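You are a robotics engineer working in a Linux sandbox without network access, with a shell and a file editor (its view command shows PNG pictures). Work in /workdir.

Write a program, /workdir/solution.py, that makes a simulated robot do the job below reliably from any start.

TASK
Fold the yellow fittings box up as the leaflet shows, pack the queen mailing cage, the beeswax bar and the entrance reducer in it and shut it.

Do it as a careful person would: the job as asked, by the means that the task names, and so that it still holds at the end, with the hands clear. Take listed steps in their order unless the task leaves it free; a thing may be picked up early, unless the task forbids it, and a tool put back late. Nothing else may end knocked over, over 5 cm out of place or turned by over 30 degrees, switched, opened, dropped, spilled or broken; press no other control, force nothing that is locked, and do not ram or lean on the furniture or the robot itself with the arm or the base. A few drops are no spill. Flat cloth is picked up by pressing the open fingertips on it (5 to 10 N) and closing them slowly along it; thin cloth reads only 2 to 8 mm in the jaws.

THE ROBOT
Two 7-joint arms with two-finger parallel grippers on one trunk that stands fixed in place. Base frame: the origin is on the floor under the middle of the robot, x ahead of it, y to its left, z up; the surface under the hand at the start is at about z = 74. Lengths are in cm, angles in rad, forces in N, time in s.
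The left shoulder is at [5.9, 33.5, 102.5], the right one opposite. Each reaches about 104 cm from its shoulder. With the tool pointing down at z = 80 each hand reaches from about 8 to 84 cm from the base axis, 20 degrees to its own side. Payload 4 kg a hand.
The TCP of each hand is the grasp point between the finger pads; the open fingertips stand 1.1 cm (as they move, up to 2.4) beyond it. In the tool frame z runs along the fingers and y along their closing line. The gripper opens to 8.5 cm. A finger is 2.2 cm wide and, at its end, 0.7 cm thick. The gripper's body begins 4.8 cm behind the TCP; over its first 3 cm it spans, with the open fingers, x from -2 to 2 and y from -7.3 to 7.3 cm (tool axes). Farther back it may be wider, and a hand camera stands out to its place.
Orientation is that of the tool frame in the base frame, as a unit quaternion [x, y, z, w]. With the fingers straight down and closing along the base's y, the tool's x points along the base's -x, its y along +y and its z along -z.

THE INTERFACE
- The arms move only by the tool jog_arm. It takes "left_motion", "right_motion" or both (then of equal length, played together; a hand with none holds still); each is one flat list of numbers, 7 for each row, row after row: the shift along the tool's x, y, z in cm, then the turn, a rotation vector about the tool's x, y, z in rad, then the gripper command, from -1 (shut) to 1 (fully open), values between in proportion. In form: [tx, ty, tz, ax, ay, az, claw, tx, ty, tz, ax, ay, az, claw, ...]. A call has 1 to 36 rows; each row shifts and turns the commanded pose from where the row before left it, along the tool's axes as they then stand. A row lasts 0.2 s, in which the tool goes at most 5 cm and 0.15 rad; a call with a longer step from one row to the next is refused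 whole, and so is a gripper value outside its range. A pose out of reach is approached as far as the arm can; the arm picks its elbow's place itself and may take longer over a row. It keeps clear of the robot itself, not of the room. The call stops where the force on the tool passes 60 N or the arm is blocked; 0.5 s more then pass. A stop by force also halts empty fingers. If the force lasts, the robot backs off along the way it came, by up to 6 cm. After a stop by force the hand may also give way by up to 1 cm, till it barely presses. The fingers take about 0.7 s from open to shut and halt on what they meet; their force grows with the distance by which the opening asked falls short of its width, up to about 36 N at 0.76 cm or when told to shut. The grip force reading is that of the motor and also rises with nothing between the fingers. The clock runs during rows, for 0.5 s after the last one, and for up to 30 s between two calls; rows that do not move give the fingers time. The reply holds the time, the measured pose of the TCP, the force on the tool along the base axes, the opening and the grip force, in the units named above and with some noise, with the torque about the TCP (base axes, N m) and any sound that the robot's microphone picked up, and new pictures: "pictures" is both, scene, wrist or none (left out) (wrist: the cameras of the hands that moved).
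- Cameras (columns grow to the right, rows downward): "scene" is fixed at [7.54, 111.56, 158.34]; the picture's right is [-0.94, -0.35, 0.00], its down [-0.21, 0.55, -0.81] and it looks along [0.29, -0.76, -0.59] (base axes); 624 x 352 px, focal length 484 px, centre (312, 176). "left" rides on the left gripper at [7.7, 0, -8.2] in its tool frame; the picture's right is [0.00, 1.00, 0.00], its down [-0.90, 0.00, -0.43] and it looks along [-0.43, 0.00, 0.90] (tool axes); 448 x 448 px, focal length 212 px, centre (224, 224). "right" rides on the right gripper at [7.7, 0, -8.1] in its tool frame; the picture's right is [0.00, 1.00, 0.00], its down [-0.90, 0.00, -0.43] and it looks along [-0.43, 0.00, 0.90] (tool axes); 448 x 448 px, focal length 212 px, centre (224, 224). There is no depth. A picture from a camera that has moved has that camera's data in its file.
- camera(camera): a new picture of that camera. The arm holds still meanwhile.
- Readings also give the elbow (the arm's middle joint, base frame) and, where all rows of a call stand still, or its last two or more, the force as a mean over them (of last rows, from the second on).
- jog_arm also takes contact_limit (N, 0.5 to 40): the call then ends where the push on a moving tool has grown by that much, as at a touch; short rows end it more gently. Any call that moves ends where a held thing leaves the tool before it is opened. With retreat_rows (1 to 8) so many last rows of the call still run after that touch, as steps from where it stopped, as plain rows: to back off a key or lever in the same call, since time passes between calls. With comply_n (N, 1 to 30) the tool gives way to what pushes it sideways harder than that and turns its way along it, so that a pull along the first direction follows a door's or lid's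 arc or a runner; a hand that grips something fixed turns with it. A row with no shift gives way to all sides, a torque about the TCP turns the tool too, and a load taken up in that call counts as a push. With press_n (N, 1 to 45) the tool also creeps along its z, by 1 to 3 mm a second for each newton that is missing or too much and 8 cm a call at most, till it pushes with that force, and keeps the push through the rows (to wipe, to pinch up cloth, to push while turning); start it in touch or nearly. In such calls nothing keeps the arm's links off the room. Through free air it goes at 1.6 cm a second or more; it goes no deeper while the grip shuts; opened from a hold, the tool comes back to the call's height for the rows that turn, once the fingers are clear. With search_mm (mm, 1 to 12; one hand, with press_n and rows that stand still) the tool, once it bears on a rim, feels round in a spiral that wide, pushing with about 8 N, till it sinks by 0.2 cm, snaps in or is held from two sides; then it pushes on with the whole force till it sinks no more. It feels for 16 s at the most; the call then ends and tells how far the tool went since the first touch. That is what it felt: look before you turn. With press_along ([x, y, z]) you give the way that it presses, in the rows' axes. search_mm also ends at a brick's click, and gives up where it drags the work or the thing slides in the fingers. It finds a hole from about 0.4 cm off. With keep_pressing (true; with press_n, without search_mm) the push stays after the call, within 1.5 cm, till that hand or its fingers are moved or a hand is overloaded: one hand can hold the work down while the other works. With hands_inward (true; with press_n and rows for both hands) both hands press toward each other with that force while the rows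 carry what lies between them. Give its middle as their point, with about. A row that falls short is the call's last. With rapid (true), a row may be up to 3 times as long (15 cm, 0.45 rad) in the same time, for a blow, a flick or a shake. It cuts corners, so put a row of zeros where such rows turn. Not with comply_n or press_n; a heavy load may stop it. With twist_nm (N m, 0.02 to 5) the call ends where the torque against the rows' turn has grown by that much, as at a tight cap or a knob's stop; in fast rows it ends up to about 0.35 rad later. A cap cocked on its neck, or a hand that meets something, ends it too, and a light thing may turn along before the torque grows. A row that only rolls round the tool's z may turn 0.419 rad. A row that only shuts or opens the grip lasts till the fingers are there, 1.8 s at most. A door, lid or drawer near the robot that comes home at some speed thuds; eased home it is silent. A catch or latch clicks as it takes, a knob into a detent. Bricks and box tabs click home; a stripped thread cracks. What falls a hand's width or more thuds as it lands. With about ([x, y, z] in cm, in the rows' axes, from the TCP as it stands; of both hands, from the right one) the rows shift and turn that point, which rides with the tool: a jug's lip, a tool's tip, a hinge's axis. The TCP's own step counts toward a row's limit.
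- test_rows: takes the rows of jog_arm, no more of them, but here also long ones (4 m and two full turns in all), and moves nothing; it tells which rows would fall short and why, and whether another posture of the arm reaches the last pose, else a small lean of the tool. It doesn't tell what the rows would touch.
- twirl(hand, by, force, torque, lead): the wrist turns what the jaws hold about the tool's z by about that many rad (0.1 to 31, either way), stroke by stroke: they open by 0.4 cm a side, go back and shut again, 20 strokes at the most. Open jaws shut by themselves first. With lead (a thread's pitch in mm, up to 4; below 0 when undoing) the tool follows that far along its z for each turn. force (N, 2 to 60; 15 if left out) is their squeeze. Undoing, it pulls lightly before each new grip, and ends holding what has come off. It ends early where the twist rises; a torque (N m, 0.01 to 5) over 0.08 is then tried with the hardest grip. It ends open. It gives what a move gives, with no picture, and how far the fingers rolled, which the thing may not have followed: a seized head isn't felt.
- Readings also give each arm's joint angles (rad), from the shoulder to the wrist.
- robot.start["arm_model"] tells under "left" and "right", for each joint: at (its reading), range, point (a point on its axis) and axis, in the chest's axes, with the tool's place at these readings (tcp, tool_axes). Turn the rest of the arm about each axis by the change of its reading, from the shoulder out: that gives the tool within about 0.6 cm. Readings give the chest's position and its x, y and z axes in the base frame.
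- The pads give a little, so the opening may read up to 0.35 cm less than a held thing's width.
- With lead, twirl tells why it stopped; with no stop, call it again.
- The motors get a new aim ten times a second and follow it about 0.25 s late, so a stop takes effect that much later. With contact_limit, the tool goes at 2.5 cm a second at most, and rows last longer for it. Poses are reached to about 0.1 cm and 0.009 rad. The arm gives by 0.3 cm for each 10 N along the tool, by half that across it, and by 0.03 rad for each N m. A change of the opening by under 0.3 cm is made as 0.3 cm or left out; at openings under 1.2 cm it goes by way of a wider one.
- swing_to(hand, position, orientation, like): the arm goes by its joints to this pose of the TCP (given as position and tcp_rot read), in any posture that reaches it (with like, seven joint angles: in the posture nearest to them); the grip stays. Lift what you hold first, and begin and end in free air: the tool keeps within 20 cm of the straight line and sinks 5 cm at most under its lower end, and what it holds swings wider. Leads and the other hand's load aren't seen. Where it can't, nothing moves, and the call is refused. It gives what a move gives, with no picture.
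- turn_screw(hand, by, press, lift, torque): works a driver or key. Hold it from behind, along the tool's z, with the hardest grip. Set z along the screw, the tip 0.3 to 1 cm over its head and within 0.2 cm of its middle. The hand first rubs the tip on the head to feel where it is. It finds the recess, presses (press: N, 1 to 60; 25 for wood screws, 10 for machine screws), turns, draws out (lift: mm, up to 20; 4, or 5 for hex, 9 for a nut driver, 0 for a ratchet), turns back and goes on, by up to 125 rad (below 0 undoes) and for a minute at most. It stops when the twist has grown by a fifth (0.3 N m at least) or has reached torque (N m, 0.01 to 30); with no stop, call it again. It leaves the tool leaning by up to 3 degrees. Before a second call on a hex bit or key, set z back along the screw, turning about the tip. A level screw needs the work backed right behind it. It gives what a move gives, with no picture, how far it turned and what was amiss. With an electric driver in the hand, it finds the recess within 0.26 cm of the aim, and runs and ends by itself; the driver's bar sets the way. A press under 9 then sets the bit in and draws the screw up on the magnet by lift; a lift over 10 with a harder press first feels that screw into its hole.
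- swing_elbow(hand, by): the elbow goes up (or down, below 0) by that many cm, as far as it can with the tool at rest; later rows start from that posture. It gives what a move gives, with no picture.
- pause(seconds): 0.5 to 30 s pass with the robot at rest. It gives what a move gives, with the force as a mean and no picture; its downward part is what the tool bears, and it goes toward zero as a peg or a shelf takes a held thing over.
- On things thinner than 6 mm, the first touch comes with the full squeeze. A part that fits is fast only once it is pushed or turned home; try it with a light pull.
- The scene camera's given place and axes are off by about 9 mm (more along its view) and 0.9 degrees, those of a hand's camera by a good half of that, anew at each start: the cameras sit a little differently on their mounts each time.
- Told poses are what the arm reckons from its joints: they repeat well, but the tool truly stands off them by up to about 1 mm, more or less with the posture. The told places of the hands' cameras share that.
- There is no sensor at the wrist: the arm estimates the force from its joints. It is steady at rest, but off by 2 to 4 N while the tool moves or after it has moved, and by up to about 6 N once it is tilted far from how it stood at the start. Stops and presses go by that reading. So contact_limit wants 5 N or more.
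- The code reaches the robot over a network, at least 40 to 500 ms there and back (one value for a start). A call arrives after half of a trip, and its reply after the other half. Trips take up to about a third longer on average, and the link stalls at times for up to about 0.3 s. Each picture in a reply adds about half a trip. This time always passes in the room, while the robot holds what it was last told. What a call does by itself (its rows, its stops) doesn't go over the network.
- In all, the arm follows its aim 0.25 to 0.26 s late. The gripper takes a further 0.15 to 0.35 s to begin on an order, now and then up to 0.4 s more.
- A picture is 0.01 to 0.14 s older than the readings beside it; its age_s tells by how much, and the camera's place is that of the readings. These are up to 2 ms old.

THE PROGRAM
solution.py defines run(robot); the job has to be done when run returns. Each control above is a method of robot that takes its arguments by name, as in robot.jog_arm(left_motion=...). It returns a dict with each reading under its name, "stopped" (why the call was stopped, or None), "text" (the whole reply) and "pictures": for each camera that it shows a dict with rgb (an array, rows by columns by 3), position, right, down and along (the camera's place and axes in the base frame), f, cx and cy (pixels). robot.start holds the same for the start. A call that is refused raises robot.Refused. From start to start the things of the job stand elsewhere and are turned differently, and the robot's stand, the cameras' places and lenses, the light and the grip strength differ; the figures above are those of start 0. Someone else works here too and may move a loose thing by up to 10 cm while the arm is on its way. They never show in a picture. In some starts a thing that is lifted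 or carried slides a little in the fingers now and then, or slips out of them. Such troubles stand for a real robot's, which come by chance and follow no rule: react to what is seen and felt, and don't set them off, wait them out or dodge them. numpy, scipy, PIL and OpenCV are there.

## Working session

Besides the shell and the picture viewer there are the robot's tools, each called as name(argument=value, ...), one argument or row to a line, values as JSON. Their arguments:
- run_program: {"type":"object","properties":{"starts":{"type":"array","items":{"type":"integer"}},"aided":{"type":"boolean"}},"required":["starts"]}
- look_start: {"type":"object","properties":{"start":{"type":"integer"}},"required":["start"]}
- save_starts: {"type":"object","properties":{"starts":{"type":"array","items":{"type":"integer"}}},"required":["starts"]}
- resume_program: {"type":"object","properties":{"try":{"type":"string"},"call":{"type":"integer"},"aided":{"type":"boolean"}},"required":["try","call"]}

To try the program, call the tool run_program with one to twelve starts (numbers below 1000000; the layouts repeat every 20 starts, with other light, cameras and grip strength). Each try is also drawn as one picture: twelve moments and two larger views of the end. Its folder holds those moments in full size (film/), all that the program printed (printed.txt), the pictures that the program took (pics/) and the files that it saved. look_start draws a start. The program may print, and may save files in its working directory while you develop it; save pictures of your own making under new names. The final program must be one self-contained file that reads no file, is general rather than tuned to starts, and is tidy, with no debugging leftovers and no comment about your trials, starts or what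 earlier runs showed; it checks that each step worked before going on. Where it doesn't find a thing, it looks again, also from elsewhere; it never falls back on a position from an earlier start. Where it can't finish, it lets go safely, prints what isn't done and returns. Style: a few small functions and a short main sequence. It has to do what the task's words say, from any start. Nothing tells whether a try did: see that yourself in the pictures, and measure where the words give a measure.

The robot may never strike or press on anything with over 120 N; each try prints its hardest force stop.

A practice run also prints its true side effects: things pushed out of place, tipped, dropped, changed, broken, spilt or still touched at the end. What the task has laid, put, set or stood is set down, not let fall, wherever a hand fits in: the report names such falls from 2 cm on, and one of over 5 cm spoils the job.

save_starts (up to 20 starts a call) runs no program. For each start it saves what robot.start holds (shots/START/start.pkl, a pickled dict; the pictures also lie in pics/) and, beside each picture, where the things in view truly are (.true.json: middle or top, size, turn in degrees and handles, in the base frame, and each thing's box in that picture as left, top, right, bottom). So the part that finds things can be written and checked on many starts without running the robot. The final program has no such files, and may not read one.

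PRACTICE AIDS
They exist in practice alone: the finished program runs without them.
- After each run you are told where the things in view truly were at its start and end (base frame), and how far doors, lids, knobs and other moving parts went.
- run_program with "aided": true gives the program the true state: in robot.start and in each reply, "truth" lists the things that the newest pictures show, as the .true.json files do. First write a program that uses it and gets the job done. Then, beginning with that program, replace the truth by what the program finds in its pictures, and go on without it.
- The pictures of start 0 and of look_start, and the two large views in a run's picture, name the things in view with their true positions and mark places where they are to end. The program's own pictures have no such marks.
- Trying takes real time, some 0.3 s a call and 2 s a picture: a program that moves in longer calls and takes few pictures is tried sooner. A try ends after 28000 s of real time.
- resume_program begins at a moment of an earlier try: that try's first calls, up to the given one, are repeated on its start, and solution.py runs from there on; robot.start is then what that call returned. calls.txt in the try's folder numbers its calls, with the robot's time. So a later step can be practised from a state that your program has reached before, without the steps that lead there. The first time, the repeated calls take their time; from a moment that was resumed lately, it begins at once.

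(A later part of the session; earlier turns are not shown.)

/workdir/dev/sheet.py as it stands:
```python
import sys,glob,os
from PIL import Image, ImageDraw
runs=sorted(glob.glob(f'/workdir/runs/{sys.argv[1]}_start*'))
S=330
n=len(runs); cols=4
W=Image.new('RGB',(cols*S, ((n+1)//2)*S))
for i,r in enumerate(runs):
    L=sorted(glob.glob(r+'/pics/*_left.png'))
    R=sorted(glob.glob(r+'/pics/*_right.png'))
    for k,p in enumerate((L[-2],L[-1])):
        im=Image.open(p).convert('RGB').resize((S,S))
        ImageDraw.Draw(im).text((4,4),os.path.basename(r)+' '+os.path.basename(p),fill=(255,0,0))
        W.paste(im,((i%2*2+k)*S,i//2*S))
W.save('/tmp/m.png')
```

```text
truly, parts that move: yellow fittings box back wall turns from 90 (shut) to 0 (open) degrees: -0 at the start, -1.5 to 90.5 on the way, 87.5 at the end; yellow fittings box right back ear turns from 90 (shut) to 0 (open) degrees: 0 at the start, -74.3 to 90 on the way, 89.4 at the end; yellow fittings box right side turns from 90 (shut) to 0 (open) degrees: 0 at the start, 0 to 160 on the way, 89.6 at the end; yellow fittings box right lid wing turns from 90 (shut) to 0 (open) degrees: 0 at the start, 0 to 110.1 on the way, 87.9 at the end; yellow fittings box lid turns from 90 (shut) to 0 (open) degrees: 0 at the start, -0.5 to 94.5 on the way, 94.5 at the end; yellow fittings box left back ear turns from 90 (shut) to 0 (open) degrees: 0 at the start, -74 to 89.4 on the way, 89.4 at the end; yellow fittings box left side turns from 90 (shut) to 0 (open) degrees: 0 at the start, 0 to 159.8 on the way, 89.6 at the end; yellow fittings box front wall turns from 90 (shut) to 0 (open) degrees: -0 at the start, -0.1 to 92.4 on the way, 89.4 at the end
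pack: the thing is not between the fingers
The box is folded, packed and shut.

start 503: the program ran to its end; ended at 1257 s after 591 calls; force stops 0; side effects: none; picture: runs/083_start503/film.png
truly, at the start (base frame, cm): yellow fittings box middle [58.8, 3.2, 74.2], turned 1.0 degrees; queen mailing cage middle [43.7, -24.8, 75.0], turned -91.0 degrees; yellow fittings box inside top [58.8, 3.4, 74.3], turned 1.0 degrees; beeswax bar middle [51.6, -24.8, 74.9], turned 68.0 degrees; entrance reducer middle [63.5, -13.3, 75.2], turned -106.0 degrees; yellow fittings box left back ear middle [47.5, 13.1, 74.2], turned to 0.0 degrees (shut 90.0, open 0.0); yellow fittings box left side middle [47.7, 3.0, 74.2], turned to -0.0 degrees (shut 90.0, open 0.0); yellow fittings box back wall middle [58.6, 13.3, 74.1], turned to -0.0 degrees (shut 90.0, open 0.0); yellow fittings box left lid wing middle [48.4, 23.0, 74.1], turned to 0.0 degrees (shut 90.0, open 0.0); yellow fittings box inner wall middle [59.0, -12.3, 74.1], turned to 0.0 degrees (shut 90.0, open 0.0); yellow fittings box left front ear middle [47.9, -7.2, 74.2], turned to -0.0 degrees (shut 90.0, open 0.0); yellow fittings box wall top middle [59.0, -9.6, 74.1], turned to 0.0 degrees (shut 90.0, open 0.0); yellow fittings box lid middle [58.4, 22.8, 74.1], turned to 0.0 degrees (shut 90.0, open 0.0); yellow fittings box front wall middle [58.9, -6.9, 74.2], turned to -0.0 degrees (shut 90.0, open 0.0); yellow fittings box right back ear middle [69.6, 13.4, 74.2], turned to 0.0 degrees (shut 90.0, open 0.0); yellow fittings box right side middle [69.8, 3.4, 74.2], turned to 0.0 degrees (shut 90.0, open 0.0)
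truly, at the end (base frame, cm): yellow fittings box inside top [43.6, 14.9, 74.3], turned 1.0 degrees; yellow fittings box wall top middle [43.8, 7.3, 78.9], turned to 90.9 degrees (shut 90.0, open 0.0); yellow fittings box front wall middle [43.8, 7.0, 76.6], turned to 89.4 degrees (shut 90.0, open 0.0); yellow fittings box inner wall middle [43.8, 7.7, 76.6], turned to 88.2 degrees (shut 90.0, open 0.0); yellow fittings box lid flap middle [43.8, 8.2, 76.6], turned to 85.5 degrees (shut 90.0, open 0.0); yellow fittings box lid middle [43.6, 15.4, 78.7], turned to 94.2 degrees (shut 90.0, open 0.0); yellow fittings box back wall middle [43.5, 22.4, 76.6], turned to 87.4 degrees (shut 90.0, open 0.0); yellow fittings box right lid wing middle [51.9, 15.3, 76.9], turned to 88.0 degrees (shut 90.0, open 0.0); yellow fittings box right side middle [52.3, 14.8, 76.6], turned to 89.5 degrees (shut 90.0, open 0.0); yellow fittings box left lid wing middle [35.4, 15.0, 76.9], turned to 88.1 degrees (shut 90.0, open 0.0); yellow fittings box left side middle [35.0, 14.5, 76.6], turned to 89.5 degrees (shut 90.0, open 0.0); fittings box leaflet middle [83.1, 20.6, 87.3], turned -94.0 degrees; slotted separator middle [54.0, 73.5, 78.7], turned -90.0 degrees; follower board middle [59.0, 73.5, 81.7], turned -90.0 degrees; board rack middle [56.5, 73.5, 76.1], turned -90.0 degrees
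truly, parts that move: yellow fittings box left back ear turns from 90 (shut) to 0 (open) degrees: 0 at the start, -57.9 to 89.4 on the way, 89.4 at the end; yellow fittings box left side turns from 90 (shut) to 0 (open) degrees: -0 at the start, -0 to 155.5 on the way, 89.5 at the end; yellow fittings box back wall turns from 90 (shut) to 0 (open) degrees: -0 at the start, -1.4 to 90.5 on the way, 87.4 at the end; yellow fittings box left lid wing turns from 90 (shut) to 0 (open) degrees: 0 at the start, 0 to 110.1 on the way, 88.1 at the end; yellow fittings box inner wall turns from 90 (shut) to 0 (open) degrees: 0 at the start, 0 to 121.1 on the way, 88.2 at the end; yellow fittings box left front ear turns from 90 (shut) to 0 (open) degrees: -0 at the start, -57.9 to 106.2 on the way, 89.6 at the end; yellow fittings box wall top turns from 90 (shut) to 0 (open) degrees: 0 at the start, 0 to 93.5 on the way, 90.9 at the end; yellow fittings box lid turns from 90 (shut) to 0 (open) degrees: 0 at the start, -0.6 to 94.2 on the way, 94.2 at the end
The box is folded, packed and shut.

start 504: the program ran to its end; ended at 1416 s after 574 calls; force stops 0; side effects: none; picture: runs/083_start504/film.png
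truly, at the start (base frame, cm): yellow fittings box middle [47.4, 15.6, 74.1], turned -6.0 degrees; queen mailing cage middle [33.2, -6.2, 75.0], turned -26.0 degrees; yellow fittings box inside top [47.5, 15.8, 74.3], turned -6.0 degrees; beeswax bar middle [46.7, -16.1, 74.9], turned -89.0 degrees; entrance reducer middle [60.6, -15.0, 74.9], turned -58.0 degrees; yellow fittings box right lid wing middle [59.4, 34.5, 74.1], turned to 0.0 degrees (shut 90.0, open 0.0); yellow fittings box right back ear middle [59.4, 24.5, 74.1], turned to 0.0 degrees (shut 90.0, open 0.0); yellow fittings box back wall middle [48.4, 25.6, 74.1], turned to -0.0 degrees (shut 90.0, open 0.0); yellow fittings box lid middle [49.4, 35.1, 74.1], turned to 0.0 degrees (shut 90.0, open 0.0); fittings box leaflet middle [75.2, 34.6, 87.3], turned -77.0 degrees; yellow fittings box right side middle [58.5, 14.5, 74.1], turned to 0.0 degrees (shut 90.0, open 0.0); yellow fittings box lid flap middle [50.3, 44.2, 74.1], turned to 0.0 degrees (shut 90.0, open 0.0); yellow fittings box left lid wing middle [39.4, 36.4, 74.1], turned to 0.0 degrees (shut 90.0, open 0.0); yellow fittings box left back ear middle [37.4, 26.7, 74.1], turned to 0.0 degrees (shut 90.0, open 0.0); yellow fittings box left side middle [36.4, 16.7, 74.1], turned to 0.0 degrees (shut 90.0, open 0.0); yellow fittings box inner wall middle [45.9, 0.2, 74.1], turned to 0.0 degrees (shut 90.0, open 0.0)
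truly, at the end (base frame, cm): yellow fittings box inside top [42.8, 20.1, 74.3], turned 0.0 degrees; yellow fittings box wall top middle [42.9, 12.5, 79.0], turned to 90.2 degrees (shut 90.0, open 0.0); yellow fittings box front wall middle [42.9, 12.2, 76.6], turned to 89.4 degrees (shut 90.0, open 0.0); yellow fittings box lid flap middle [42.9, 13.4, 76.4], turned to 84.6 degrees (shut 90.0, open 0.0); yellow fittings box lid middle [42.8, 20.6, 78.6], turned to 94.9 degrees (shut 90.0, open 0.0); yellow fittings box back wall middle [42.8, 27.7, 76.6], turned to 87.5 degrees (shut 90.0, open 0.0); yellow fittings box right side middle [51.5, 19.9, 76.6], turned to 89.6 degrees (shut 90.0, open 0.0); yellow fittings box left lid wing middle [34.6, 20.3, 76.8], turned to 88.1 degrees (shut 90.0, open 0.0); yellow fittings box left side middle [34.2, 19.8, 76.6], turned to 89.6 degrees (shut 90.0, open 0.0); fittings box leaflet middle [75.2, 34.6, 87.3], turned -77.0 degrees
truly, parts that move: yellow fittings box right lid wing turns from 90 (shut) to 0 (open) degrees: 0 at the start, 0 to 108.2 on the way, 88.1 at the end; yellow fittings box right back ear turns from 90 (shut) to 0 (open) degrees: 0 at the start, -74 to 90.1 on the way, 89.5 at the end; yellow fittings box back wall turns from 90 (shut) to 0 (open) degrees: -0 at the start, -1.8 to 90.5 on the way, 87.5 at the end; yellow fittings box lid turns from 90 (shut) to 0 (open) degrees: 0 at the start, -0.8 to 94.9 on the way, 94.9 at the end; yellow fittings box right side turns from 90 (shut) to 0 (open) degrees: 0 at the start, 0 to 159.8 on the way, 89.6 at the end; yellow fittings box lid flap turns from 90 (shut) to 0 (open) degrees: 0 at the start, 0 to 97.2 on the way, 84.6 at the end; yellow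 fittings box left lid wing turns from 90 (shut) to 0 (open) degrees: 0 at the start, 0 to 111.5 on the way, 88.1 at the end; yellow fittings box left back ear turns from 90 (shut) to 0 (open) degrees: 0 at the start, -72.2 to 89.5 on the way, 89.5 at the end
The box is folded, packed and shut.

start 505: the program ran to its end; ended at 1248 s after 609 calls; force stops 0; side effects: none; picture: runs/083_start505/film.png
truly, at the start (base frame, cm): yellow fittings box middle [41.2, 17.0, 74.1], turned -27.0 degrees; queen mailing cage middle [58.0, -14.8, 75.0], turned -135.0 degrees; yellow fittings box inside top [41.3, 17.1, 74.3], turned -27.0 degrees; beeswax bar middle [31.7, -6.7, 74.9], turned -86.0 degrees; entrance reducer middle [46.2, -20.6, 74.9], turned -101.0 degrees; yellow fittings box right side middle [51.1, 11.9, 74.1], turned to 0.0 degrees (shut 90.0, open 0.0); yellow fittings box front wall middle [36.6, 8.0, 74.1], turned to -0.0 degrees (shut 90.0, open 0.0); yellow fittings box back wall middle [45.8, 25.9, 74.1], turned to -0.0 degrees (shut 90.0, open 0.0); yellow fittings box wall top middle [35.4, 5.5, 74.1], turned to -0.0 degrees (shut 90.0, open 0.0); yellow fittings box right front ear middle [46.4, 2.8, 74.1], turned to -0.0 degrees (shut 90.0, open 0.0); yellow fittings box right back ear middle [55.6, 20.9, 74.1], turned to 0.0 degrees (shut 90.0, open 0.0); yellow fittings box left side middle [31.3, 22.0, 74.1], turned to 0.0 degrees (shut 90.0, open 0.0); yellow fittings box inner wall middle [34.2, 3.1, 74.1], turned to 0.0 degrees (shut 90.0, open 0.0); fittings box leaflet middle [70.2, 17.3, 87.3], turned -103.0 degrees; yellow fittings box left front ear middle [26.7, 12.8, 74.1], turned to -0.0 degrees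 (shut 90.0, open 0.0); yellow fittings box left back ear middle [35.9, 30.9, 74.1], turned to 0.0 degrees (shut 90.0, open 0.0)
truly, at the end (base frame, cm): yellow fittings box inside top [39.7, 20.0, 74.3], turned -1.0 degrees; yellow fittings box wall top middle [39.6, 12.5, 79.0], turned to 89.8 degrees (shut 90.0, open 0.0); yellow fittings box front wall middle [39.6, 12.2, 76.6], turned to 89.4 degrees (shut 90.0, open 0.0); yellow fittings box inner wall middle [39.6, 12.9, 76.6], turned to 89.4 degrees (shut 90.0, open 0.0); yellow fittings box lid flap middle [39.6, 13.3, 76.7], turned to 86.0 degrees (shut 90.0, open 0.0); yellow fittings box lid middle [39.7, 20.6, 78.8], turned to 93.6 degrees (shut 90.0, open 0.0); yellow fittings box back wall middle [39.9, 27.6, 76.6], turned to 87.4 degrees (shut 90.0, open 0.0); yellow fittings box right side middle [48.4, 19.7, 76.6], turned to 89.4 degrees (shut 90.0, open 0.0); yellow fittings box left lid wing middle [31.5, 20.4, 77.0], turned to 88.3 degrees (shut 90.0, open 0.0); yellow fittings box left side middle [31.1, 20.0, 76.6], turned to 89.4 degrees (shut 90.0, open 0.0); fittings box leaflet middle [70.2, 17.3, 87.3], turned -103.0 degrees; follower board middle [49.0, 78.5, 81.7], turned -90.0 degrees; slotted separator middle [44.0, 78.5, 78.7], turned -90.0 degrees; wedge middle [31.7, 79.0, 79.1], turned -90.0 degrees; board rack middle [46.5, 78.5, 76.1], turned -90.0 degrees
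truly, parts that move: yellow fittings box right side turns from 90 (shut) to 0 (open) degrees: 0 at the start, 0 to 159.7 on the way, 89.4 at the end; yellow fittings box front wall turns from 90 (shut) to 0 (open) degrees: -0 at the start, -0.1 to 92.4 on the way, 89.4 at the end; yellow fittings box back wall turns from 90 (shut) to 0 (open) degrees: -0 at the start, -1.3 to 90.5 on the way, 87.4 at the end; yellow fittings box wall top turns from 90 (shut) to 0 (open) degrees: -0 at the start, -0 to 93.1 on the way, 89.8 at the end; yellow fittings box right front ear turns from 90 (shut) to 0 (open) degrees: -0 at the start, -73.3 to 105.5 on the way, 89.6 at the end; yellow fittings box right back ear turns from 90 (shut) to 0 (open) degrees: 0 at the start, -73.3 to 90.1 on the way, 89.4 at the end; yellow fittings box left side turns from 90 (shut) to 0 (open) degrees: 0 at the start, 0 to 159.9 on the way, 89.4 at the end; yellow fittings box inner wall turns from 90 (shut) to 0 (open) degrees: 0 at the start, -0.5 to 118.6 on the way, 89.4 at the end
The box is folded, packed and shut.

start 506: the program ran to its end; ended at 1311 s after 612 calls; force stops 0; side effects: none; picture: runs/083_start506/film.png
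truly, at the start (base frame, cm): yellow fittings box middle [42.0, 21.0, 74.1], turned 19.0 degrees; queen mailing cage middle [55.9, -5.0, 75.0], turned -53.0 degrees; yellow fittings box inside top [41.9, 21.2, 74.3], turned 19.0 degrees; beeswax bar middle [38.6, -7.6, 74.9], turned -87.0 degrees; entrance reducer middle [34.0, -19.5, 74.9], turned -14.0 degrees; yellow fittings box inner wall middle [47.0, 6.3, 74.1], turned to 0.0 degrees (shut 90.0, open 0.0); yellow fittings box right back ear middle [49.3, 34.0, 74.1], turned to 0.0 degrees (shut 90.0, open 0.0); yellow fittings box back wall middle [38.8, 30.6, 74.1], turned to -0.0 degrees (shut 90.0, open 0.0); yellow fittings box wall top middle [46.1, 8.9, 74.1], turned to -0.0 degrees (shut 90.0, open 0.0); yellow fittings box right side middle [52.5, 24.6, 74.1], turned to 0.0 degrees (shut 90.0, open 0.0); yellow fittings box right lid wing middle [45.1, 43.1, 74.1], turned to 0.0 degrees (shut 90.0, open 0.0); yellow fittings box lid middle [35.7, 39.6, 74.1], turned to 0.0 degrees (shut 90.0, open 0.0); yellow fittings box front wall middle [45.2, 11.5, 74.1], turned to -0.0 degrees (shut 90.0, open 0.0); yellow fittings box left front ear middle [34.8, 7.8, 74.1], turned to -0.0 degrees (shut 90.0, open 0.0); yellow fittings box left back ear middle [28.3, 27.0, 74.1], turned to 0.0 degrees (shut 90.0, open 0.0); yellow fittings box right front ear middle [55.8, 14.8, 74.1], turned to -0.0 degrees (shut 90.0, open 0.0)
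truly, at the end (base frame, cm): yellow fittings box inside top [44.1, 19.2, 74.3], turned 2.0 degrees; yellow fittings box wall top middle [44.3, 11.7, 79.0], turned to 90.0 degrees (shut 90.0, open 0.0); yellow fittings box front wall middle [44.3, 11.3, 76.6], turned to 89.4 degrees (shut 90.0, open 0.0); yellow fittings box inner wall middle [44.3, 12.0, 76.6], turned to 89.2 degrees (shut 90.0, open 0.0); yellow fittings box lid flap middle [44.3, 12.5, 76.6], turned to 85.6 degrees (shut 90.0, open 0.0); yellow fittings box lid middle [44.1, 19.7, 78.8], turned to 94.1 degrees (shut 90.0, open 0.0); yellow fittings box right lid wing middle [52.3, 19.7, 76.9], turned to 88.3 degrees (shut 90.0, open 0.0); yellow fittings box right side middle [52.7, 19.3, 76.6], turned to 89.5 degrees (shut 90.0, open 0.0); yellow fittings box back wall middle [43.9, 26.8, 76.6], turned to 87.4 degrees (shut 90.0, open 0.0); yellow fittings box left lid wing middle [35.8, 19.2, 76.9], turned to 88.2 degrees (shut 90.0, open 0.0); yellow fittings box left side middle [35.4, 18.8, 76.6], turned to 89.5 degrees (shut 90.0, open 0.0); fittings box leaflet middle [75.7, 13.1, 87.3], turned -94.0 degrees
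truly, parts that move: yellow fittings box inner wall turns from 90 (shut) to 0 (open) degrees: 0 at the start, -0.5 to 120.4 on the way, 89.2 at the end; yellow fittings box right back ear turns from 90 (shut) to 0 (open) degrees: 0 at the start, -74.5 to 90 on the way, 89.4 at the end; yellow fittings box back wall turns from 90 (shut) to 0 (open) degrees: -0 at the start, -1.4 to 90.5 on the way, 87.4 at the end; yellow fittings box wall top turns from 90 (shut) to 0 (open) degrees: -0 at the start, -0 to 93 on the way, 90 at the end; yellow fittings box right side turns from 90 (shut) to 0 (open) degrees: 0 at the start, 0 to 160 on the way, 89.5 at the end; yellow fittings box right lid wing turns from 90 (shut) to 0 (open) degrees: 0 at the start, 0 to 109.2 on the way, 88.3 at the end; yellow fittings box lid turns from 90 (shut) to 0 (open) degrees: 0 at the start, -0.4 to 94.1 on the way, 94.1 at the end; yellow fittings box front wall turns from 90 (shut) to 0 (open) degrees: -0 at the start, -0.1 to 91.9 on the way, 89.4 at the end
pack: the thing is not between the fingers
The box is folded, packed and shut.

start 507: the program ran to its end; ended at 1357 s after 671 calls; force stops 0; side effects: none; picture: runs/083_start507/film.png
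truly, at the start (base frame, cm): yellow fittings box middle [53.1, 13.3, 74.2], turned -5.0 degrees; queen mailing cage middle [64.1, -7.8, 75.0], turned 73.0 degrees; yellow fittings box inside top [53.1, 13.5, 74.3], turned -5.0 degrees; beeswax bar middle [47.5, -11.0, 74.9], turned 61.0 degrees; entrance reducer middle [56.1, -5.8, 75.2], turned 105.0 degrees; yellow fittings box back wall middle [53.9, 23.4, 74.1], turned to 0.0 degrees (shut 90.0, open 0.0); yellow fittings box left back ear middle [42.9, 24.3, 74.1], turned to 0.0 degrees (shut 90.0, open 0.0); yellow fittings box left side middle [42.0, 14.3, 74.2], turned to 0.0 degrees (shut 90.0, open 0.0); yellow fittings box lid middle [54.7, 32.9, 74.2], turned to 0.0 degrees (shut 90.0, open 0.0); yellow fittings box right back ear middle [64.9, 22.4, 74.2], turned to 0.0 degrees (shut 90.0, open 0.0); yellow fittings box left lid wing middle [44.8, 34.0, 74.2], turned to 0.0 degrees (shut 90.0, open 0.0); yellow fittings box right side middle [64.1, 12.4, 74.2], turned to 0.0 degrees (shut 90.0, open 0.0); yellow fittings box inner wall middle [51.7, -2.1, 74.1], turned to -0.0 degrees (shut 90.0, open 0.0); fittings box leaflet middle [77.3, 25.0, 87.3], turned -87.0 degrees; yellow fittings box front wall middle [52.2, 3.3, 74.2], turned to -0.0 degrees (shut 90.0, open 0.0); yellow fittings box left front ear middle [41.2, 4.1, 74.2], turned to 0.0 degrees (shut 90.0, open 0.0)
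truly, at the end (base frame, cm): yellow fittings box inside top [43.9, 20.1, 74.3], turned 0.0 degrees; yellow fittings box wall top middle [43.9, 12.6, 79.0], turned to 88.3 degrees (shut 90.0, open 0.0); yellow fittings box front wall middle [43.9, 12.3, 76.6], turned to 89.4 degrees (shut 90.0, open 0.0); yellow fittings box inner wall middle [43.9, 13.0, 76.6], turned to 90.9 degrees (shut 90.0, open 0.0); yellow fittings box lid flap middle [43.9, 13.4, 76.6], turned to 85.4 degrees (shut 90.0, open 0.0); yellow fittings box lid middle [43.9, 20.7, 78.7], turned to 94.2 degrees (shut 90.0, open 0.0); yellow fittings box back wall middle [43.9, 27.7, 76.6], turned to 87.5 degrees (shut 90.0, open 0.0); yellow fittings box right lid wing middle [52.2, 20.4, 76.9], turned to 88.2 degrees (shut 90.0, open 0.0); yellow fittings box right side middle [52.6, 19.9, 76.6], turned to 89.5 degrees (shut 90.0, open 0.0); yellow fittings box left lid wing middle [35.7, 20.4, 76.9], turned to 88.4 degrees (shut 90.0, open 0.0); yellow fittings box left side middle [35.2, 20.0, 76.6], turned to 89.5 degrees (shut 90.0, open 0.0); fittings box leaflet middle [77.3, 25.0, 87.3], turned -87.0 degrees
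truly, parts that move: yellow fittings box back wall turns from 90 (shut) to 0 (open) degrees: 0 at the start, -1.6 to 90.5 on the way, 87.5 at the end; yellow fittings box left back ear turns from 90 (shut) to 0 (open) degrees: 0 at the start, -71.7 to 89.5 on the way, 89.5 at the end; yellow fittings box left side turns from 90 (shut) to 0 (open) degrees: 0 at the start, 0 to 159.3 on the way, 89.5 at the end; yellow fittings box lid turns from 90 (shut) to 0 (open) degrees: 0 at the start, -0.6 to 94.2 on the way, 94.2 at the end; yellow fittings box right back ear turns from 90 (shut) to 0 (open) degrees: 0 at the start, -72.4 to 90.1 on the way, 89.5 at the end; yellow fittings box left lid wing turns from 90 (shut) to 0 (open) degrees: 0 at the start, 0 to 110.9 on the way, 88.4 at the end; yellow fittings box right side turns from 90 (shut) to 0 (open) degrees: 0 at the start, 0 to 159.5 on the way, 89.5 at the end; yellow fittings box inner wall turns from 90 (shut) to 0 (open) degrees: -0 at the start, -0 to 120.6 on the way, 90.9 at the end
pack: stopped in row 5 (right hand): the held thing left the tool; the commanded pose is now the measured one
pack: stopped in row 12 (right hand): the held thing left the tool; the commanded pose is now the measured one
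The box is folded, packed and shut.

start 508: the program ran to its end; ended at 1458 s after 618 calls; force stops 0; side effects: none; picture: runs/083_start508/film.png
truly, at the start (base frame, cm): yellow fittings box middle [42.4, 7.5, 74.1], turned 27.0 degrees; queen mailing cage middle [48.3, -14.5, 75.0], turned -174.0 degrees; yellow fittings box inside top [42.3, 7.7, 74.3], turned 27.0 degrees; beeswax bar middle [34.0, -30.7, 74.9], turned -173.0 degrees; entrance reducer middle [49.4, -23.6, 74.9], turned 65.0 degrees; yellow fittings box right side middle [52.2, 12.5, 74.1], turned to 0.0 degrees (shut 90.0, open 0.0); yellow fittings box front wall middle [46.9, -1.5, 74.1], turned to -0.0 degrees (shut 90.0, open 0.0); yellow fittings box back wall middle [37.8, 16.5, 74.1], turned to -0.0 degrees (shut 90.0, open 0.0); yellow fittings box right front ear middle [56.9, 3.4, 74.1], turned to -0.0 degrees (shut 90.0, open 0.0); yellow fittings box wall top middle [48.2, -3.9, 74.1], turned to -0.0 degrees (shut 90.0, open 0.0); yellow fittings box right back ear middle [47.7, 21.4, 74.1], turned to 0.0 degrees (shut 90.0, open 0.0); yellow fittings box left side middle [32.5, 2.5, 74.1], turned to 0.0 degrees (shut 90.0, open 0.0); yellow fittings box inner wall middle [49.4, -6.3, 74.1], turned to 0.0 degrees (shut 90.0, open 0.0); yellow fittings box left front ear middle [37.2, -6.6, 74.1], turned to -0.0 degrees (shut 90.0, open 0.0); yellow fittings box left back ear middle [28.0, 11.4, 74.1], turned to 0.0 degrees (shut 90.0, open 0.0); yellow fittings box lid middle [33.5, 25.0, 74.1], turned to -0.0 degrees (shut 90.0, open 0.0)
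truly, at the end (base frame, cm): yellow fittings box inside top [44.2, 15.2, 74.3], turned -1.0 degrees; yellow fittings box wall top middle [44.1, 7.7, 78.9], turned to 91.0 degrees (shut 90.0, open 0.0); yellow fittings box front wall middle [44.1, 7.4, 76.6], turned to 89.4 degrees (shut 90.0, open 0.0); yellow fittings box inner wall middle [44.1, 8.1, 76.6], turned to 88.2 degrees (shut 90.0, open 0.0); yellow fittings box lid flap middle [44.1, 8.5, 76.4], turned to 84.9 degrees (shut 90.0, open 0.0); yellow fittings box lid middle [44.2, 15.8, 78.7], turned to 94.7 degrees (shut 90.0, open 0.0); yellow fittings box back wall middle [44.4, 22.8, 76.6], turned to 87.5 degrees (shut 90.0, open 0.0); yellow fittings box right side middle [52.9, 14.9, 76.6], turned to 89.6 degrees (shut 90.0, open 0.0); yellow fittings box right lid wing middle [52.5, 15.4, 76.8], turned to 88.0 degrees (shut 90.0, open 0.0); yellow fittings box left lid wing middle [36.0, 15.7, 76.8], turned to 88.0 degrees (shut 90.0, open 0.0); yellow fittings box left side middle [35.6, 15.2, 76.6], turned to 89.6 degrees (shut 90.0, open 0.0); fittings box leaflet middle [74.3, 22.2, 87.3], turned -92.0 degrees; slotted separator middle [49.0, 73.5, 78.7], turned -90.0 degrees; follower board middle [54.0, 73.5, 81.7], turned -90.0 degrees; board rack middle [51.5, 73.5, 76.1], turned -90.0 degrees
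truly, parts that move: yellow fittings box right side turns from 90 (shut) to 0 (open) degrees: 0 at the start, 0 to 159.5 on the way, 89.6 at the end; yellow fittings box front wall turns from 90 (shut) to 0 (open) degrees: -0 at the start, -0.1 to 92.5 on the way, 89.4 at the end; yellow fittings box back wall turns from 90 (shut) to 0 (open) degrees: -0 at the start, -1.7 to 90.5 on the way, 87.5 at the end; yellow fittings box right front ear turns from 90 (shut) to 0 (open) degrees: -0 at the start, -72.6 to 106.4 on the way, 89.6 at the end; yellow fittings box wall top turns from 90 (shut) to 0 (open) degrees: -0 at the start, -0 to 93.4 on the way, 91 at the end; yellow fittings box right back ear turns from 90 (shut) to 0 (open) degrees: 0 at the start, -72.5 to 90.1 on the way, 89.4 at the end; yellow fittings box left side turns from 90 (shut) to 0 (open) degrees: 0 at the start, 0 to 158.6 on the way, 89.6 at the end; yellow fittings box inner wall turns from 90 (shut) to 0 (open) degrees: 0 at the start, -1.6 to 117.1 on the way, 88.2 at the end
pack: the thing is not between the fingers
The box is folded, packed and shut.

start 509: the program ran to its end; ended at 1491 s after 648 calls; force stops 0; side effects: none; picture: runs/083_start509/film.png
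truly, at the start (base frame, cm): yellow fittings box middle [43.6, 21.7, 74.1], turned 22.0 degrees; queen mailing cage middle [43.6, -13.6, 75.0], turned -152.0 degrees; yellow fittings box inside top [43.5, 21.8, 74.3], turned 22.0 degrees; beeswax bar middle [66.3, -9.4, 74.9], turned 4.0 degrees; entrance reducer middle [41.2, -2.9, 74.9], turned -18.0 degrees; yellow fittings box right side middle [53.8, 25.9, 74.1], turned to 0.0 degrees (shut 90.0, open 0.0); yellow fittings box back wall middle [39.8, 31.0, 74.1], turned to -0.0 degrees (shut 90.0, open 0.0); yellow fittings box right back ear middle [50.0, 35.1, 74.1], turned to 0.0 degrees (shut 90.0, open 0.0); yellow fittings box front wall middle [47.5, 12.3, 74.1], turned to -0.0 degrees (shut 90.0, open 0.0); yellow fittings box right front ear middle [57.7, 16.4, 74.1], turned to -0.0 degrees (shut 90.0, open 0.0); yellow fittings box lid middle [36.1, 39.8, 74.1], turned to -0.0 degrees (shut 90.0, open 0.0); yellow fittings box right lid wing middle [45.3, 43.9, 74.1], turned to 0.0 degrees (shut 90.0, open 0.0); yellow fittings box left side middle [33.4, 17.4, 74.1], turned to 0.0 degrees (shut 90.0, open 0.0); yellow fittings box left back ear middle [29.6, 26.7, 74.1], turned to 0.0 degrees (shut 90.0, open 0.0); yellow fittings box wall top middle [48.5, 9.8, 74.1], turned to -0.0 degrees (shut 90.0, open 0.0); yellow fittings box inner wall middle [49.5, 7.3, 74.1], turned to -0.0 degrees (shut 90.0, open 0.0)
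truly, at the end (base frame, cm): yellow fittings box inside top [44.1, 20.2, 74.3], turned 0.0 degrees; yellow fittings box wall top middle [44.1, 12.7, 78.9], turned to 91.3 degrees (shut 90.0, open 0.0); yellow fittings box front wall middle [44.1, 12.4, 76.6], turned to 89.4 degrees (shut 90.0, open 0.0); yellow fittings box inner wall middle [44.1, 13.1, 76.6], turned to 87.9 degrees (shut 90.0, open 0.0); yellow fittings box lid flap middle [44.1, 13.5, 76.6], turned to 85.7 degrees (shut 90.0, open 0.0); yellow fittings box lid middle [44.1, 20.8, 78.8], turned to 93.9 degrees (shut 90.0, open 0.0); yellow fittings box back wall middle [44.1, 27.8, 76.6], turned to 87.4 degrees (shut 90.0, open 0.0); yellow fittings box right lid wing middle [52.4, 20.5, 76.9], turned to 88.0 degrees (shut 90.0, open 0.0); yellow fittings box right side middle [52.8, 20.0, 76.6], turned to 89.5 degrees (shut 90.0, open 0.0); yellow fittings box left lid wing middle [35.8, 20.5, 76.9], turned to 88.0 degrees (shut 90.0, open 0.0); yellow fittings box left side middle [35.4, 20.1, 76.6], turned to 89.5 degrees (shut 90.0, open 0.0); fittings box leaflet middle [78.3, 39.7, 87.3], turned -74.0 degrees
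truly, parts that move: yellow fittings box right side turns from 90 (shut) to 0 (open) degrees: 0 at the start, 0 to 158.7 on the way, 89.5 at the end; yellow fittings box back wall turns from 90 (shut) to 0 (open) degrees: -0 at the start, -1.5 to 90.5 on the way, 87.4 at the end; yellow fittings box right back ear turns from 90 (shut) to 0 (open) degrees: 0 at the start, -70.7 to 90.1 on the way, 89.4 at the end; yellow fittings box front wall turns from 90 (shut) to 0 (open) degrees: -0 at the start, -0.1 to 92.5 on the way, 89.4 at the end; yellow fittings box right front ear turns from 90 (shut) to 0 (open) degrees: -0 at the start, -70.7 to 106.6 on the way, 89.6 at the end; yellow fittings box lid turns from 90 (shut) to 0 (open) degrees: -0 at the start, -0.7 to 93.9 on the way, 93.9 at the end; yellow fittings box right lid wing turns from 90 (shut) to 0 (open) degrees: 0 at the start, 0 to 110.1 on the way, 88 at the end; yellow fittings box left side turns from 90 (shut) to 0 (open) degrees: 0 at the start, 0 to 158.6 on the way, 89.5 at the end
pack: stopped in row 10 (right hand): the held thing left the tool; the commanded pose is now the measured one
The box is folded, packed and shut.
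```

```bash
cd /workdir && sed -i "s/L=sorted(glob.glob(r+'\/pics\/\*_left.png'))/L=sorted(glob.glob(r+'\/pics\/*_left.png'),key=lambda p:int(os.path.basename(p).split('_')[0]))/" dev/sheet.py && python3 dev/sheet.py 083; grep -n -i "stop\|60" runs/083_start501/calls.txt | head; cat runs/083_start501/printed.txt; ls runs | grep -E "start(1|21|101|301|421|501)$"
```

```text
60:60 103.1 s jog_arm
91:91 160.7 s jog_arm
160:160 290.7 s jog_arm
196:196 360.9 s jog_arm
260:260 513.0 s camera
290:290 600.1 s jog_arm
291:291 603.1 s swing_to
360:360 779.5 s camera
397:397 860.4 s jog_arm
445:445 960.9 s jog_arm
fold_side: stopped in row 7 (left hand): the force on the tool passed its limit at 60 N (the readings are from after the stop); the commanded pose is now the measured one
The box is folded, packed and shut.
052_start1
053_start1
057_start101
063_start301
065_start301
066_start301
072_start421
083_start501
```

View /tmp/m.png

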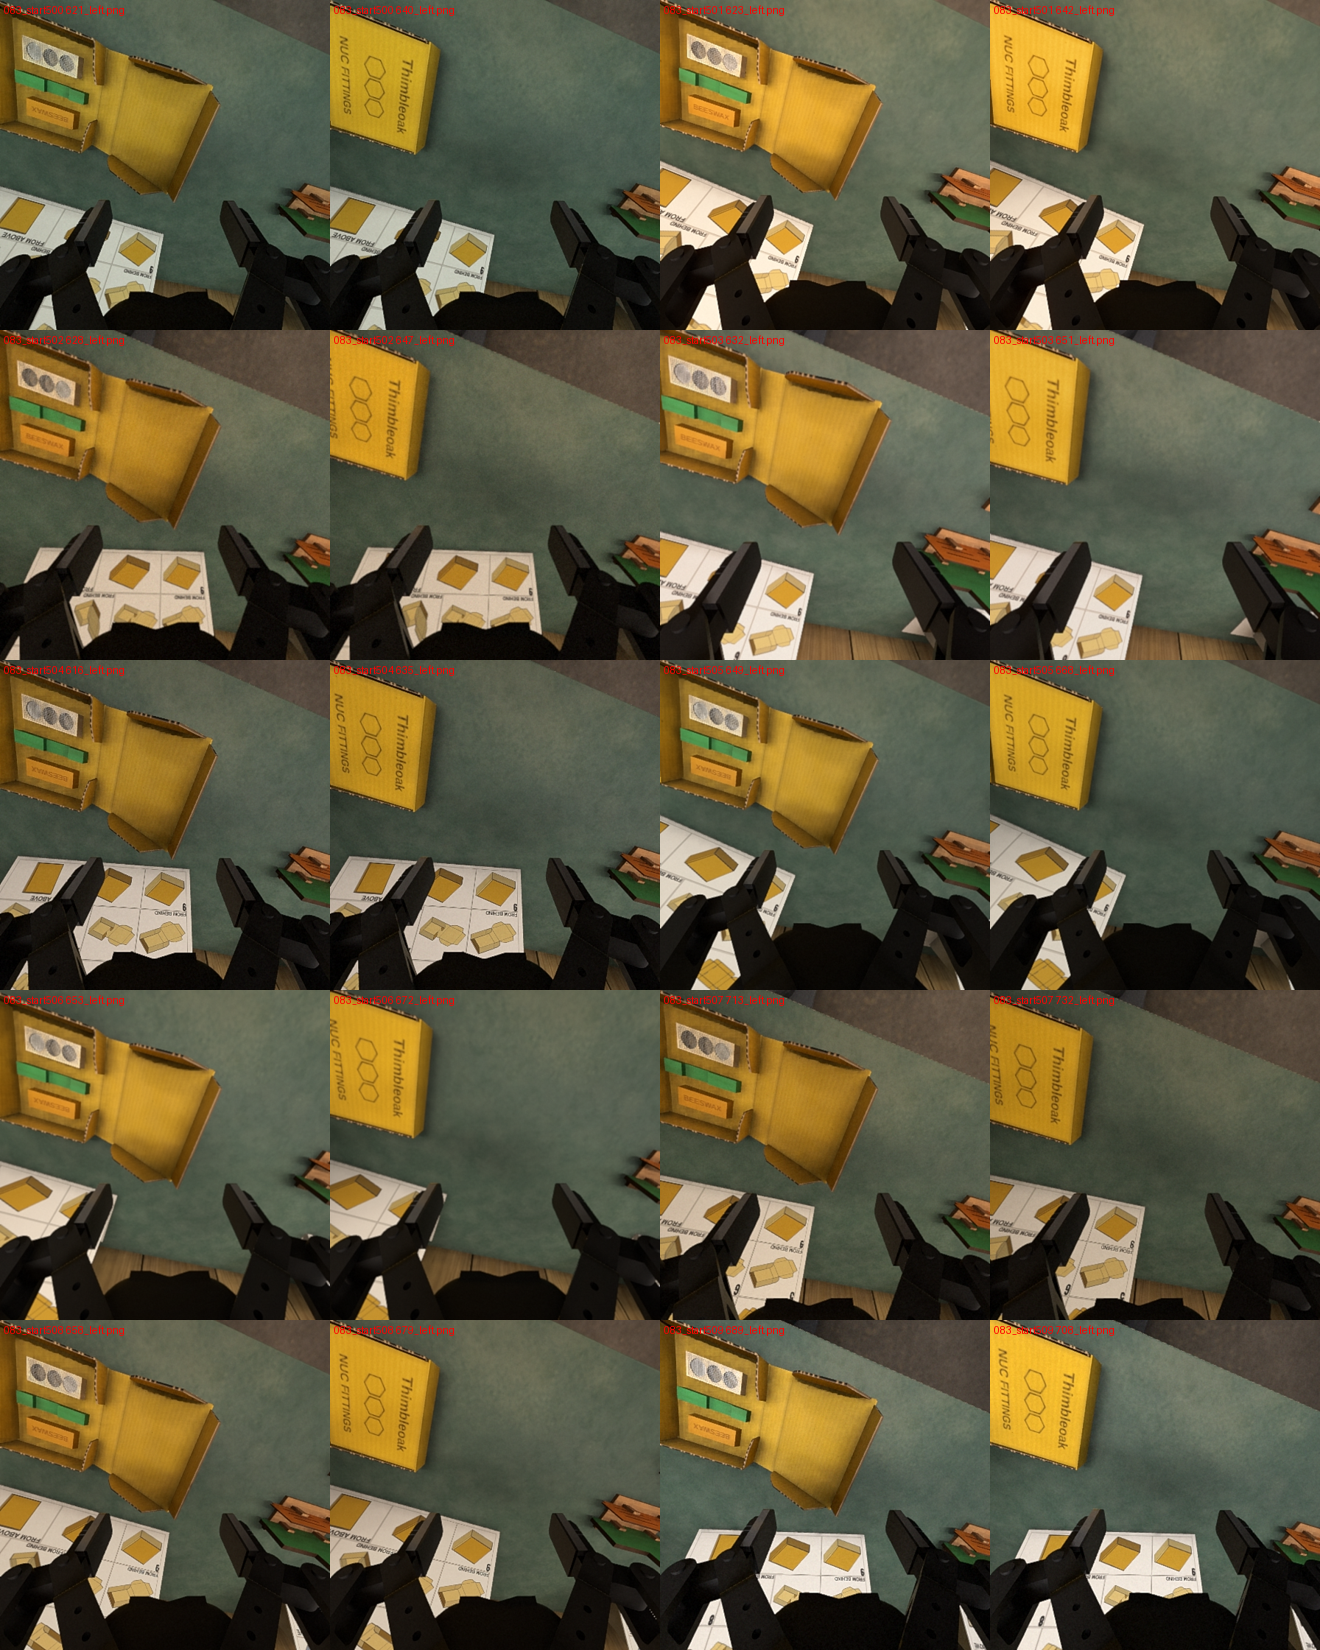

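run_program(
  starts=[510,511,512,513,514,515,516,517,518,519],
)

```text
start 510: the program ran to its end; ended at 20 s after 16 calls; force stops 0; side effects: none; picture: runs/084_start510/film.png
truly, at the start (base frame, cm): yellow fittings box middle [53.2, 2.5, 74.1], turned -2.0 degrees; queen mailing cage middle [50.1, -25.2, 75.0], turned -111.0 degrees; yellow fittings box inside top [53.2, 2.7, 74.3], turned -2.0 degrees; beeswax bar middle [34.5, -13.0, 74.9], turned -53.0 degrees; entrance reducer middle [60.3, -26.1, 74.9], turned -124.0 degrees; yellow fittings box left back ear middle [42.5, 12.9, 74.1], turned to 0.0 degrees (shut 90.0, open 0.0); yellow fittings box left side middle [42.2, 2.9, 74.1], turned to 0.0 degrees (shut 90.0, open 0.0); yellow fittings box back wall middle [53.6, 12.6, 74.1], turned to -0.0 degrees (shut 90.0, open 0.0); yellow fittings box left lid wing middle [43.9, 22.8, 74.1], turned to 0.0 degrees (shut 90.0, open 0.0); yellow fittings box left front ear middle [41.8, -7.3, 74.1], turned to -0.0 degrees (shut 90.0, open 0.0); yellow fittings box lid middle [53.9, 22.1, 74.1], turned to 0.0 degrees (shut 90.0, open 0.0); yellow fittings box front wall middle [52.9, -7.6, 74.1], turned to -0.0 degrees (shut 90.0, open 0.0); yellow fittings box inner wall middle [52.7, -13.0, 74.1], turned to 0.0 degrees (shut 90.0, open 0.0); yellow fittings box right back ear middle [64.6, 12.1, 74.1], turned to 0.0 degrees (shut 90.0, open 0.0); yellow fittings box right side middle [64.3, 2.1, 74.1], turned to 0.0 degrees (shut 90.0, open 0.0); yellow fittings box wall top middle [52.8, -10.3, 74.1], turned to -0.0 degrees (shut 90.0, open 0.0)
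truly, at the end (base frame, cm): yellow fittings box middle [53.2, 2.5, 74.1], turned -2.0 degrees; queen mailing cage middle [50.1, -25.2, 75.0], turned -111.0 degrees; yellow fittings box inside top [53.2, 2.7, 74.3], turned -2.0 degrees; beeswax bar middle [34.5, -13.0, 74.9], turned -53.0 degrees; entrance reducer middle [60.3, -26.1, 74.9], turned -124.0 degrees; yellow fittings box back wall middle [53.6, 12.6, 74.1], turned to -0.0 degrees (shut 90.0, open 0.0); yellow fittings box left back ear middle [42.5, 12.9, 74.1], turned to 0.0 degrees (shut 90.0, open 0.0); yellow fittings box left side middle [42.2, 2.9, 74.1], turned to 0.0 degrees (shut 90.0, open 0.0); yellow fittings box lid middle [53.9, 22.1, 74.1], turned to 0.0 degrees (shut 90.0, open 0.0); yellow fittings box left lid wing middle [43.9, 22.8, 74.1], turned to 0.0 degrees (shut 90.0, open 0.0); yellow fittings box right back ear middle [64.6, 12.1, 74.1], turned to 0.0 degrees (shut 90.0, open 0.0); yellow fittings box right side middle [64.3, 2.1, 74.1], turned to 0.0 degrees (shut 90.0, open 0.0); yellow fittings box front wall middle [52.9, -7.6, 74.1], turned to -0.0 degrees (shut 90.0, open 0.0); yellow fittings box left front ear middle [41.8, -7.3, 74.1], turned to -0.0 degrees (shut 90.0, open 0.0); yellow fittings box right lid wing middle [64.0, 22.1, 74.1], turned to 0.0 degrees (shut 90.0, open 0.0); fittings box leaflet middle [77.1, 6.5, 87.3], turned -88.0 degrees
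truly, parts that move: yellow fittings box left back ear turns from 90 (shut) to 0 (open) degrees: 0 at the start, 0 to 0 on the way, 0 at the end; yellow fittings box left side turns from 90 (shut) to 0 (open) degrees: 0 at the start, 0 to 0 on the way, 0 at the end; yellow fittings box back wall turns from 90 (shut) to 0 (open) degrees: -0 at the start, -0 to -0 on the way, -0 at the end; yellow fittings box left lid wing turns from 90 (shut) to 0 (open) degrees: 0 at the start, 0 to 0 on the way, 0 at the end; yellow fittings box left front ear turns from 90 (shut) to 0 (open) degrees: -0 at the start, -0 to -0 on the way, -0 at the end; yellow fittings box lid turns from 90 (shut) to 0 (open) degrees: 0 at the start, 0 to 0 on the way, 0 at the end; yellow fittings box front wall turns from 90 (shut) to 0 (open) degrees: -0 at the start, -0 to -0 on the way, -0 at the end; yellow fittings box inner wall turns from 90 (shut) to 0 (open) degrees: 0 at the start, 0 to 0 on the way, 0 at the end
Not done: find the blank; survey the table; clear the blank's way; slide the blank to the work place; fold up the near side; fold up the far side; fold in the front ears; roll the front wall over and seat its tabs; fold in the back ears; raise the back wall; lay the lid back; crease the flap; crease the far wing; crease the near wing; stand the lid up; press the front wall home again; pack the queen mailing cage; pack the beeswax bar; pack the entrance reducer; shut the lid

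start 511: the program ran to its end; ended at 1545 s after 677 calls; force stops 0; side effects: none; picture: runs/084_start511/film.png
truly, at the start (base frame, cm): yellow fittings box middle [43.8, 11.0, 74.1], turned 28.0 degrees; queen mailing cage middle [42.5, -15.1, 75.0], turned -83.0 degrees; yellow fittings box inside top [43.8, 11.2, 74.3], turned 28.0 degrees; beeswax bar middle [62.2, -10.4, 74.9], turned -44.0 degrees; entrance reducer middle [52.9, -15.4, 74.9], turned -81.0 degrees; yellow fittings box right back ear middle [49.0, 25.0, 74.1], turned to 0.0 degrees (shut 90.0, open 0.0); yellow fittings box right side middle [53.7, 16.1, 74.1], turned to 0.0 degrees (shut 90.0, open 0.0); yellow fittings box back wall middle [39.2, 20.0, 74.1], turned to -0.0 degrees (shut 90.0, open 0.0); yellow fittings box right lid wing middle [43.5, 33.3, 74.1], turned to 0.0 degrees (shut 90.0, open 0.0); yellow fittings box inner wall middle [51.0, -2.7, 74.1], turned to 0.0 degrees (shut 90.0, open 0.0); yellow fittings box lid middle [34.8, 28.4, 74.1], turned to -0.0 degrees (shut 90.0, open 0.0); yellow fittings box right front ear middle [58.4, 7.0, 74.1], turned to -0.0 degrees (shut 90.0, open 0.0); fittings box leaflet middle [78.4, 18.5, 87.3], turned -97.0 degrees; yellow fittings box wall top middle [49.8, -0.3, 74.1], turned to -0.0 degrees (shut 90.0, open 0.0); yellow fittings box left front ear middle [38.8, -3.2, 74.1], turned to -0.0 degrees (shut 90.0, open 0.0); yellow fittings box front wall middle [48.5, 2.1, 74.1], turned to -0.0 degrees (shut 90.0, open 0.0)
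truly, at the end (base frame, cm): yellow fittings box inside top [44.1, 20.4, 74.3], turned 0.0 degrees; yellow fittings box wall top middle [44.0, 12.9, 78.9], turned to 90.7 degrees (shut 90.0, open 0.0); yellow fittings box front wall middle [44.0, 12.6, 76.6], turned to 89.4 degrees (shut 90.0, open 0.0); yellow fittings box inner wall middle [44.0, 13.3, 76.6], turned to 88.5 degrees (shut 90.0, open 0.0); yellow fittings box lid flap middle [44.0, 13.7, 76.4], turned to 84.9 degrees (shut 90.0, open 0.0); yellow fittings box lid middle [44.1, 20.9, 78.7], turned to 94.8 degrees (shut 90.0, open 0.0); yellow fittings box back wall middle [44.1, 28.0, 76.6], turned to 87.5 degrees (shut 90.0, open 0.0); yellow fittings box right side middle [52.8, 20.2, 76.6], turned to 89.6 degrees (shut 90.0, open 0.0); yellow fittings box right lid wing middle [52.4, 20.7, 76.8], turned to 88.1 degrees (shut 90.0, open 0.0); yellow fittings box left lid wing middle [35.8, 20.8, 76.8], turned to 88.0 degrees (shut 90.0, open 0.0); yellow fittings box left side middle [35.4, 20.3, 76.6], turned to 89.6 degrees (shut 90.0, open 0.0); fittings box leaflet middle [78.4, 18.5, 87.3], turned -97.0 degrees
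truly, parts that move: yellow fittings box right back ear turns from 90 (shut) to 0 (open) degrees: 0 at the start, -74.2 to 90 on the way, 89.4 at the end; yellow fittings box right side turns from 90 (shut) to 0 (open) degrees: 0 at the start, 0 to 160 on the way, 89.6 at the end; yellow fittings box back wall turns from 90 (shut) to 0 (open) degrees: -0 at the start, -1.8 to 90.5 on the way, 87.5 at the end; yellow fittings box right lid wing turns from 90 (shut) to 0 (open) degrees: 0 at the start, 0 to 112.5 on the way, 88.1 at the end; yellow fittings box inner wall turns from 90 (shut) to 0 (open) degrees: 0 at the start, -1.6 to 118.5 on the way, 88.5 at the end; yellow fittings box lid turns from 90 (shut) to 0 (open) degrees: -0 at the start, -0.8 to 94.8 on the way, 94.8 at the end; yellow fittings box right front ear turns from 90 (shut) to 0 (open) degrees: -0 at the start, -74.3 to 105.9 on the way, 89.6 at the end; yellow fittings box wall top turns from 90 (shut) to 0 (open) degrees: -0 at the start, -0 to 93.1 on the way, 90.7 at the end
pack: stopped in row 6 (right hand): the held thing left the tool; the commanded pose is now the measured one
The box is folded, packed and shut.

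start 512: the program ran to its end; ended at 1236 s after 623 calls; force stops 0; side effects: none; picture: runs/084_start512/film.png
truly, at the start (base frame, cm): yellow fittings box middle [37.6, 18.3, 74.1], turned 23.0 degrees; queen mailing cage middle [27.5, -2.6, 75.0], turned -174.0 degrees; yellow fittings box inside top [37.5, 18.5, 74.3], turned 23.0 degrees; beeswax bar middle [44.5, -7.2, 74.9], turned 97.0 degrees; entrance reducer middle [55.9, 1.3, 74.9], turned -113.0 degrees; yellow fittings box right side middle [47.8, 22.6, 74.1], turned to 0.0 degrees (shut 90.0, open 0.0); yellow fittings box right back ear middle [43.9, 31.8, 74.1], turned to 0.0 degrees (shut 90.0, open 0.0); fittings box leaflet middle [68.3, 35.1, 87.3], turned -74.0 degrees; yellow fittings box back wall middle [33.7, 27.6, 74.1], turned to -0.0 degrees (shut 90.0, open 0.0); yellow fittings box right front ear middle [51.7, 13.1, 74.1], turned to -0.0 degrees (shut 90.0, open 0.0); yellow fittings box right lid wing middle [39.2, 40.6, 74.1], turned to 0.0 degrees (shut 90.0, open 0.0); yellow fittings box inner wall middle [43.6, 4.0, 74.1], turned to 0.0 degrees (shut 90.0, open 0.0); yellow fittings box wall top middle [42.5, 6.5, 74.1], turned to -0.0 degrees (shut 90.0, open 0.0); yellow fittings box front wall middle [41.5, 9.0, 74.1], turned to -0.0 degrees (shut 90.0, open 0.0); yellow fittings box lid middle [30.0, 36.4, 74.1], turned to 0.0 degrees (shut 90.0, open 0.0); yellow fittings box left side middle [27.4, 14.0, 74.1], turned to 0.0 degrees (shut 90.0, open 0.0)
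truly, at the end (base frame, cm): yellow fittings box inside top [37.0, 20.4, 74.3], turned 0.0 degrees; yellow fittings box wall top middle [37.0, 12.9, 78.9], turned to 91.5 degrees (shut 90.0, open 0.0); yellow fittings box front wall middle [37.0, 12.6, 76.6], turned to 89.4 degrees (shut 90.0, open 0.0); yellow fittings box lid flap middle [37.0, 13.7, 76.5], turned to 85.1 degrees (shut 90.0, open 0.0); yellow fittings box lid middle [37.0, 21.0, 78.7], turned to 94.5 degrees (shut 90.0, open 0.0); yellow fittings box back wall middle [36.9, 28.0, 76.6], turned to 87.5 degrees (shut 90.0, open 0.0); yellow fittings box right lid wing middle [45.2, 20.7, 76.9], turned to 88.0 degrees (shut 90.0, open 0.0); yellow fittings box right side middle [45.6, 20.3, 76.6], turned to 89.6 degrees (shut 90.0, open 0.0); yellow fittings box left lid wing middle [28.7, 20.7, 76.9], turned to 87.9 degrees (shut 90.0, open 0.0); yellow fittings box left side middle [28.3, 20.2, 76.6], turned to 89.6 degrees (shut 90.0, open 0.0); fittings box leaflet middle [68.3, 35.1, 87.3], turned -74.0 degrees
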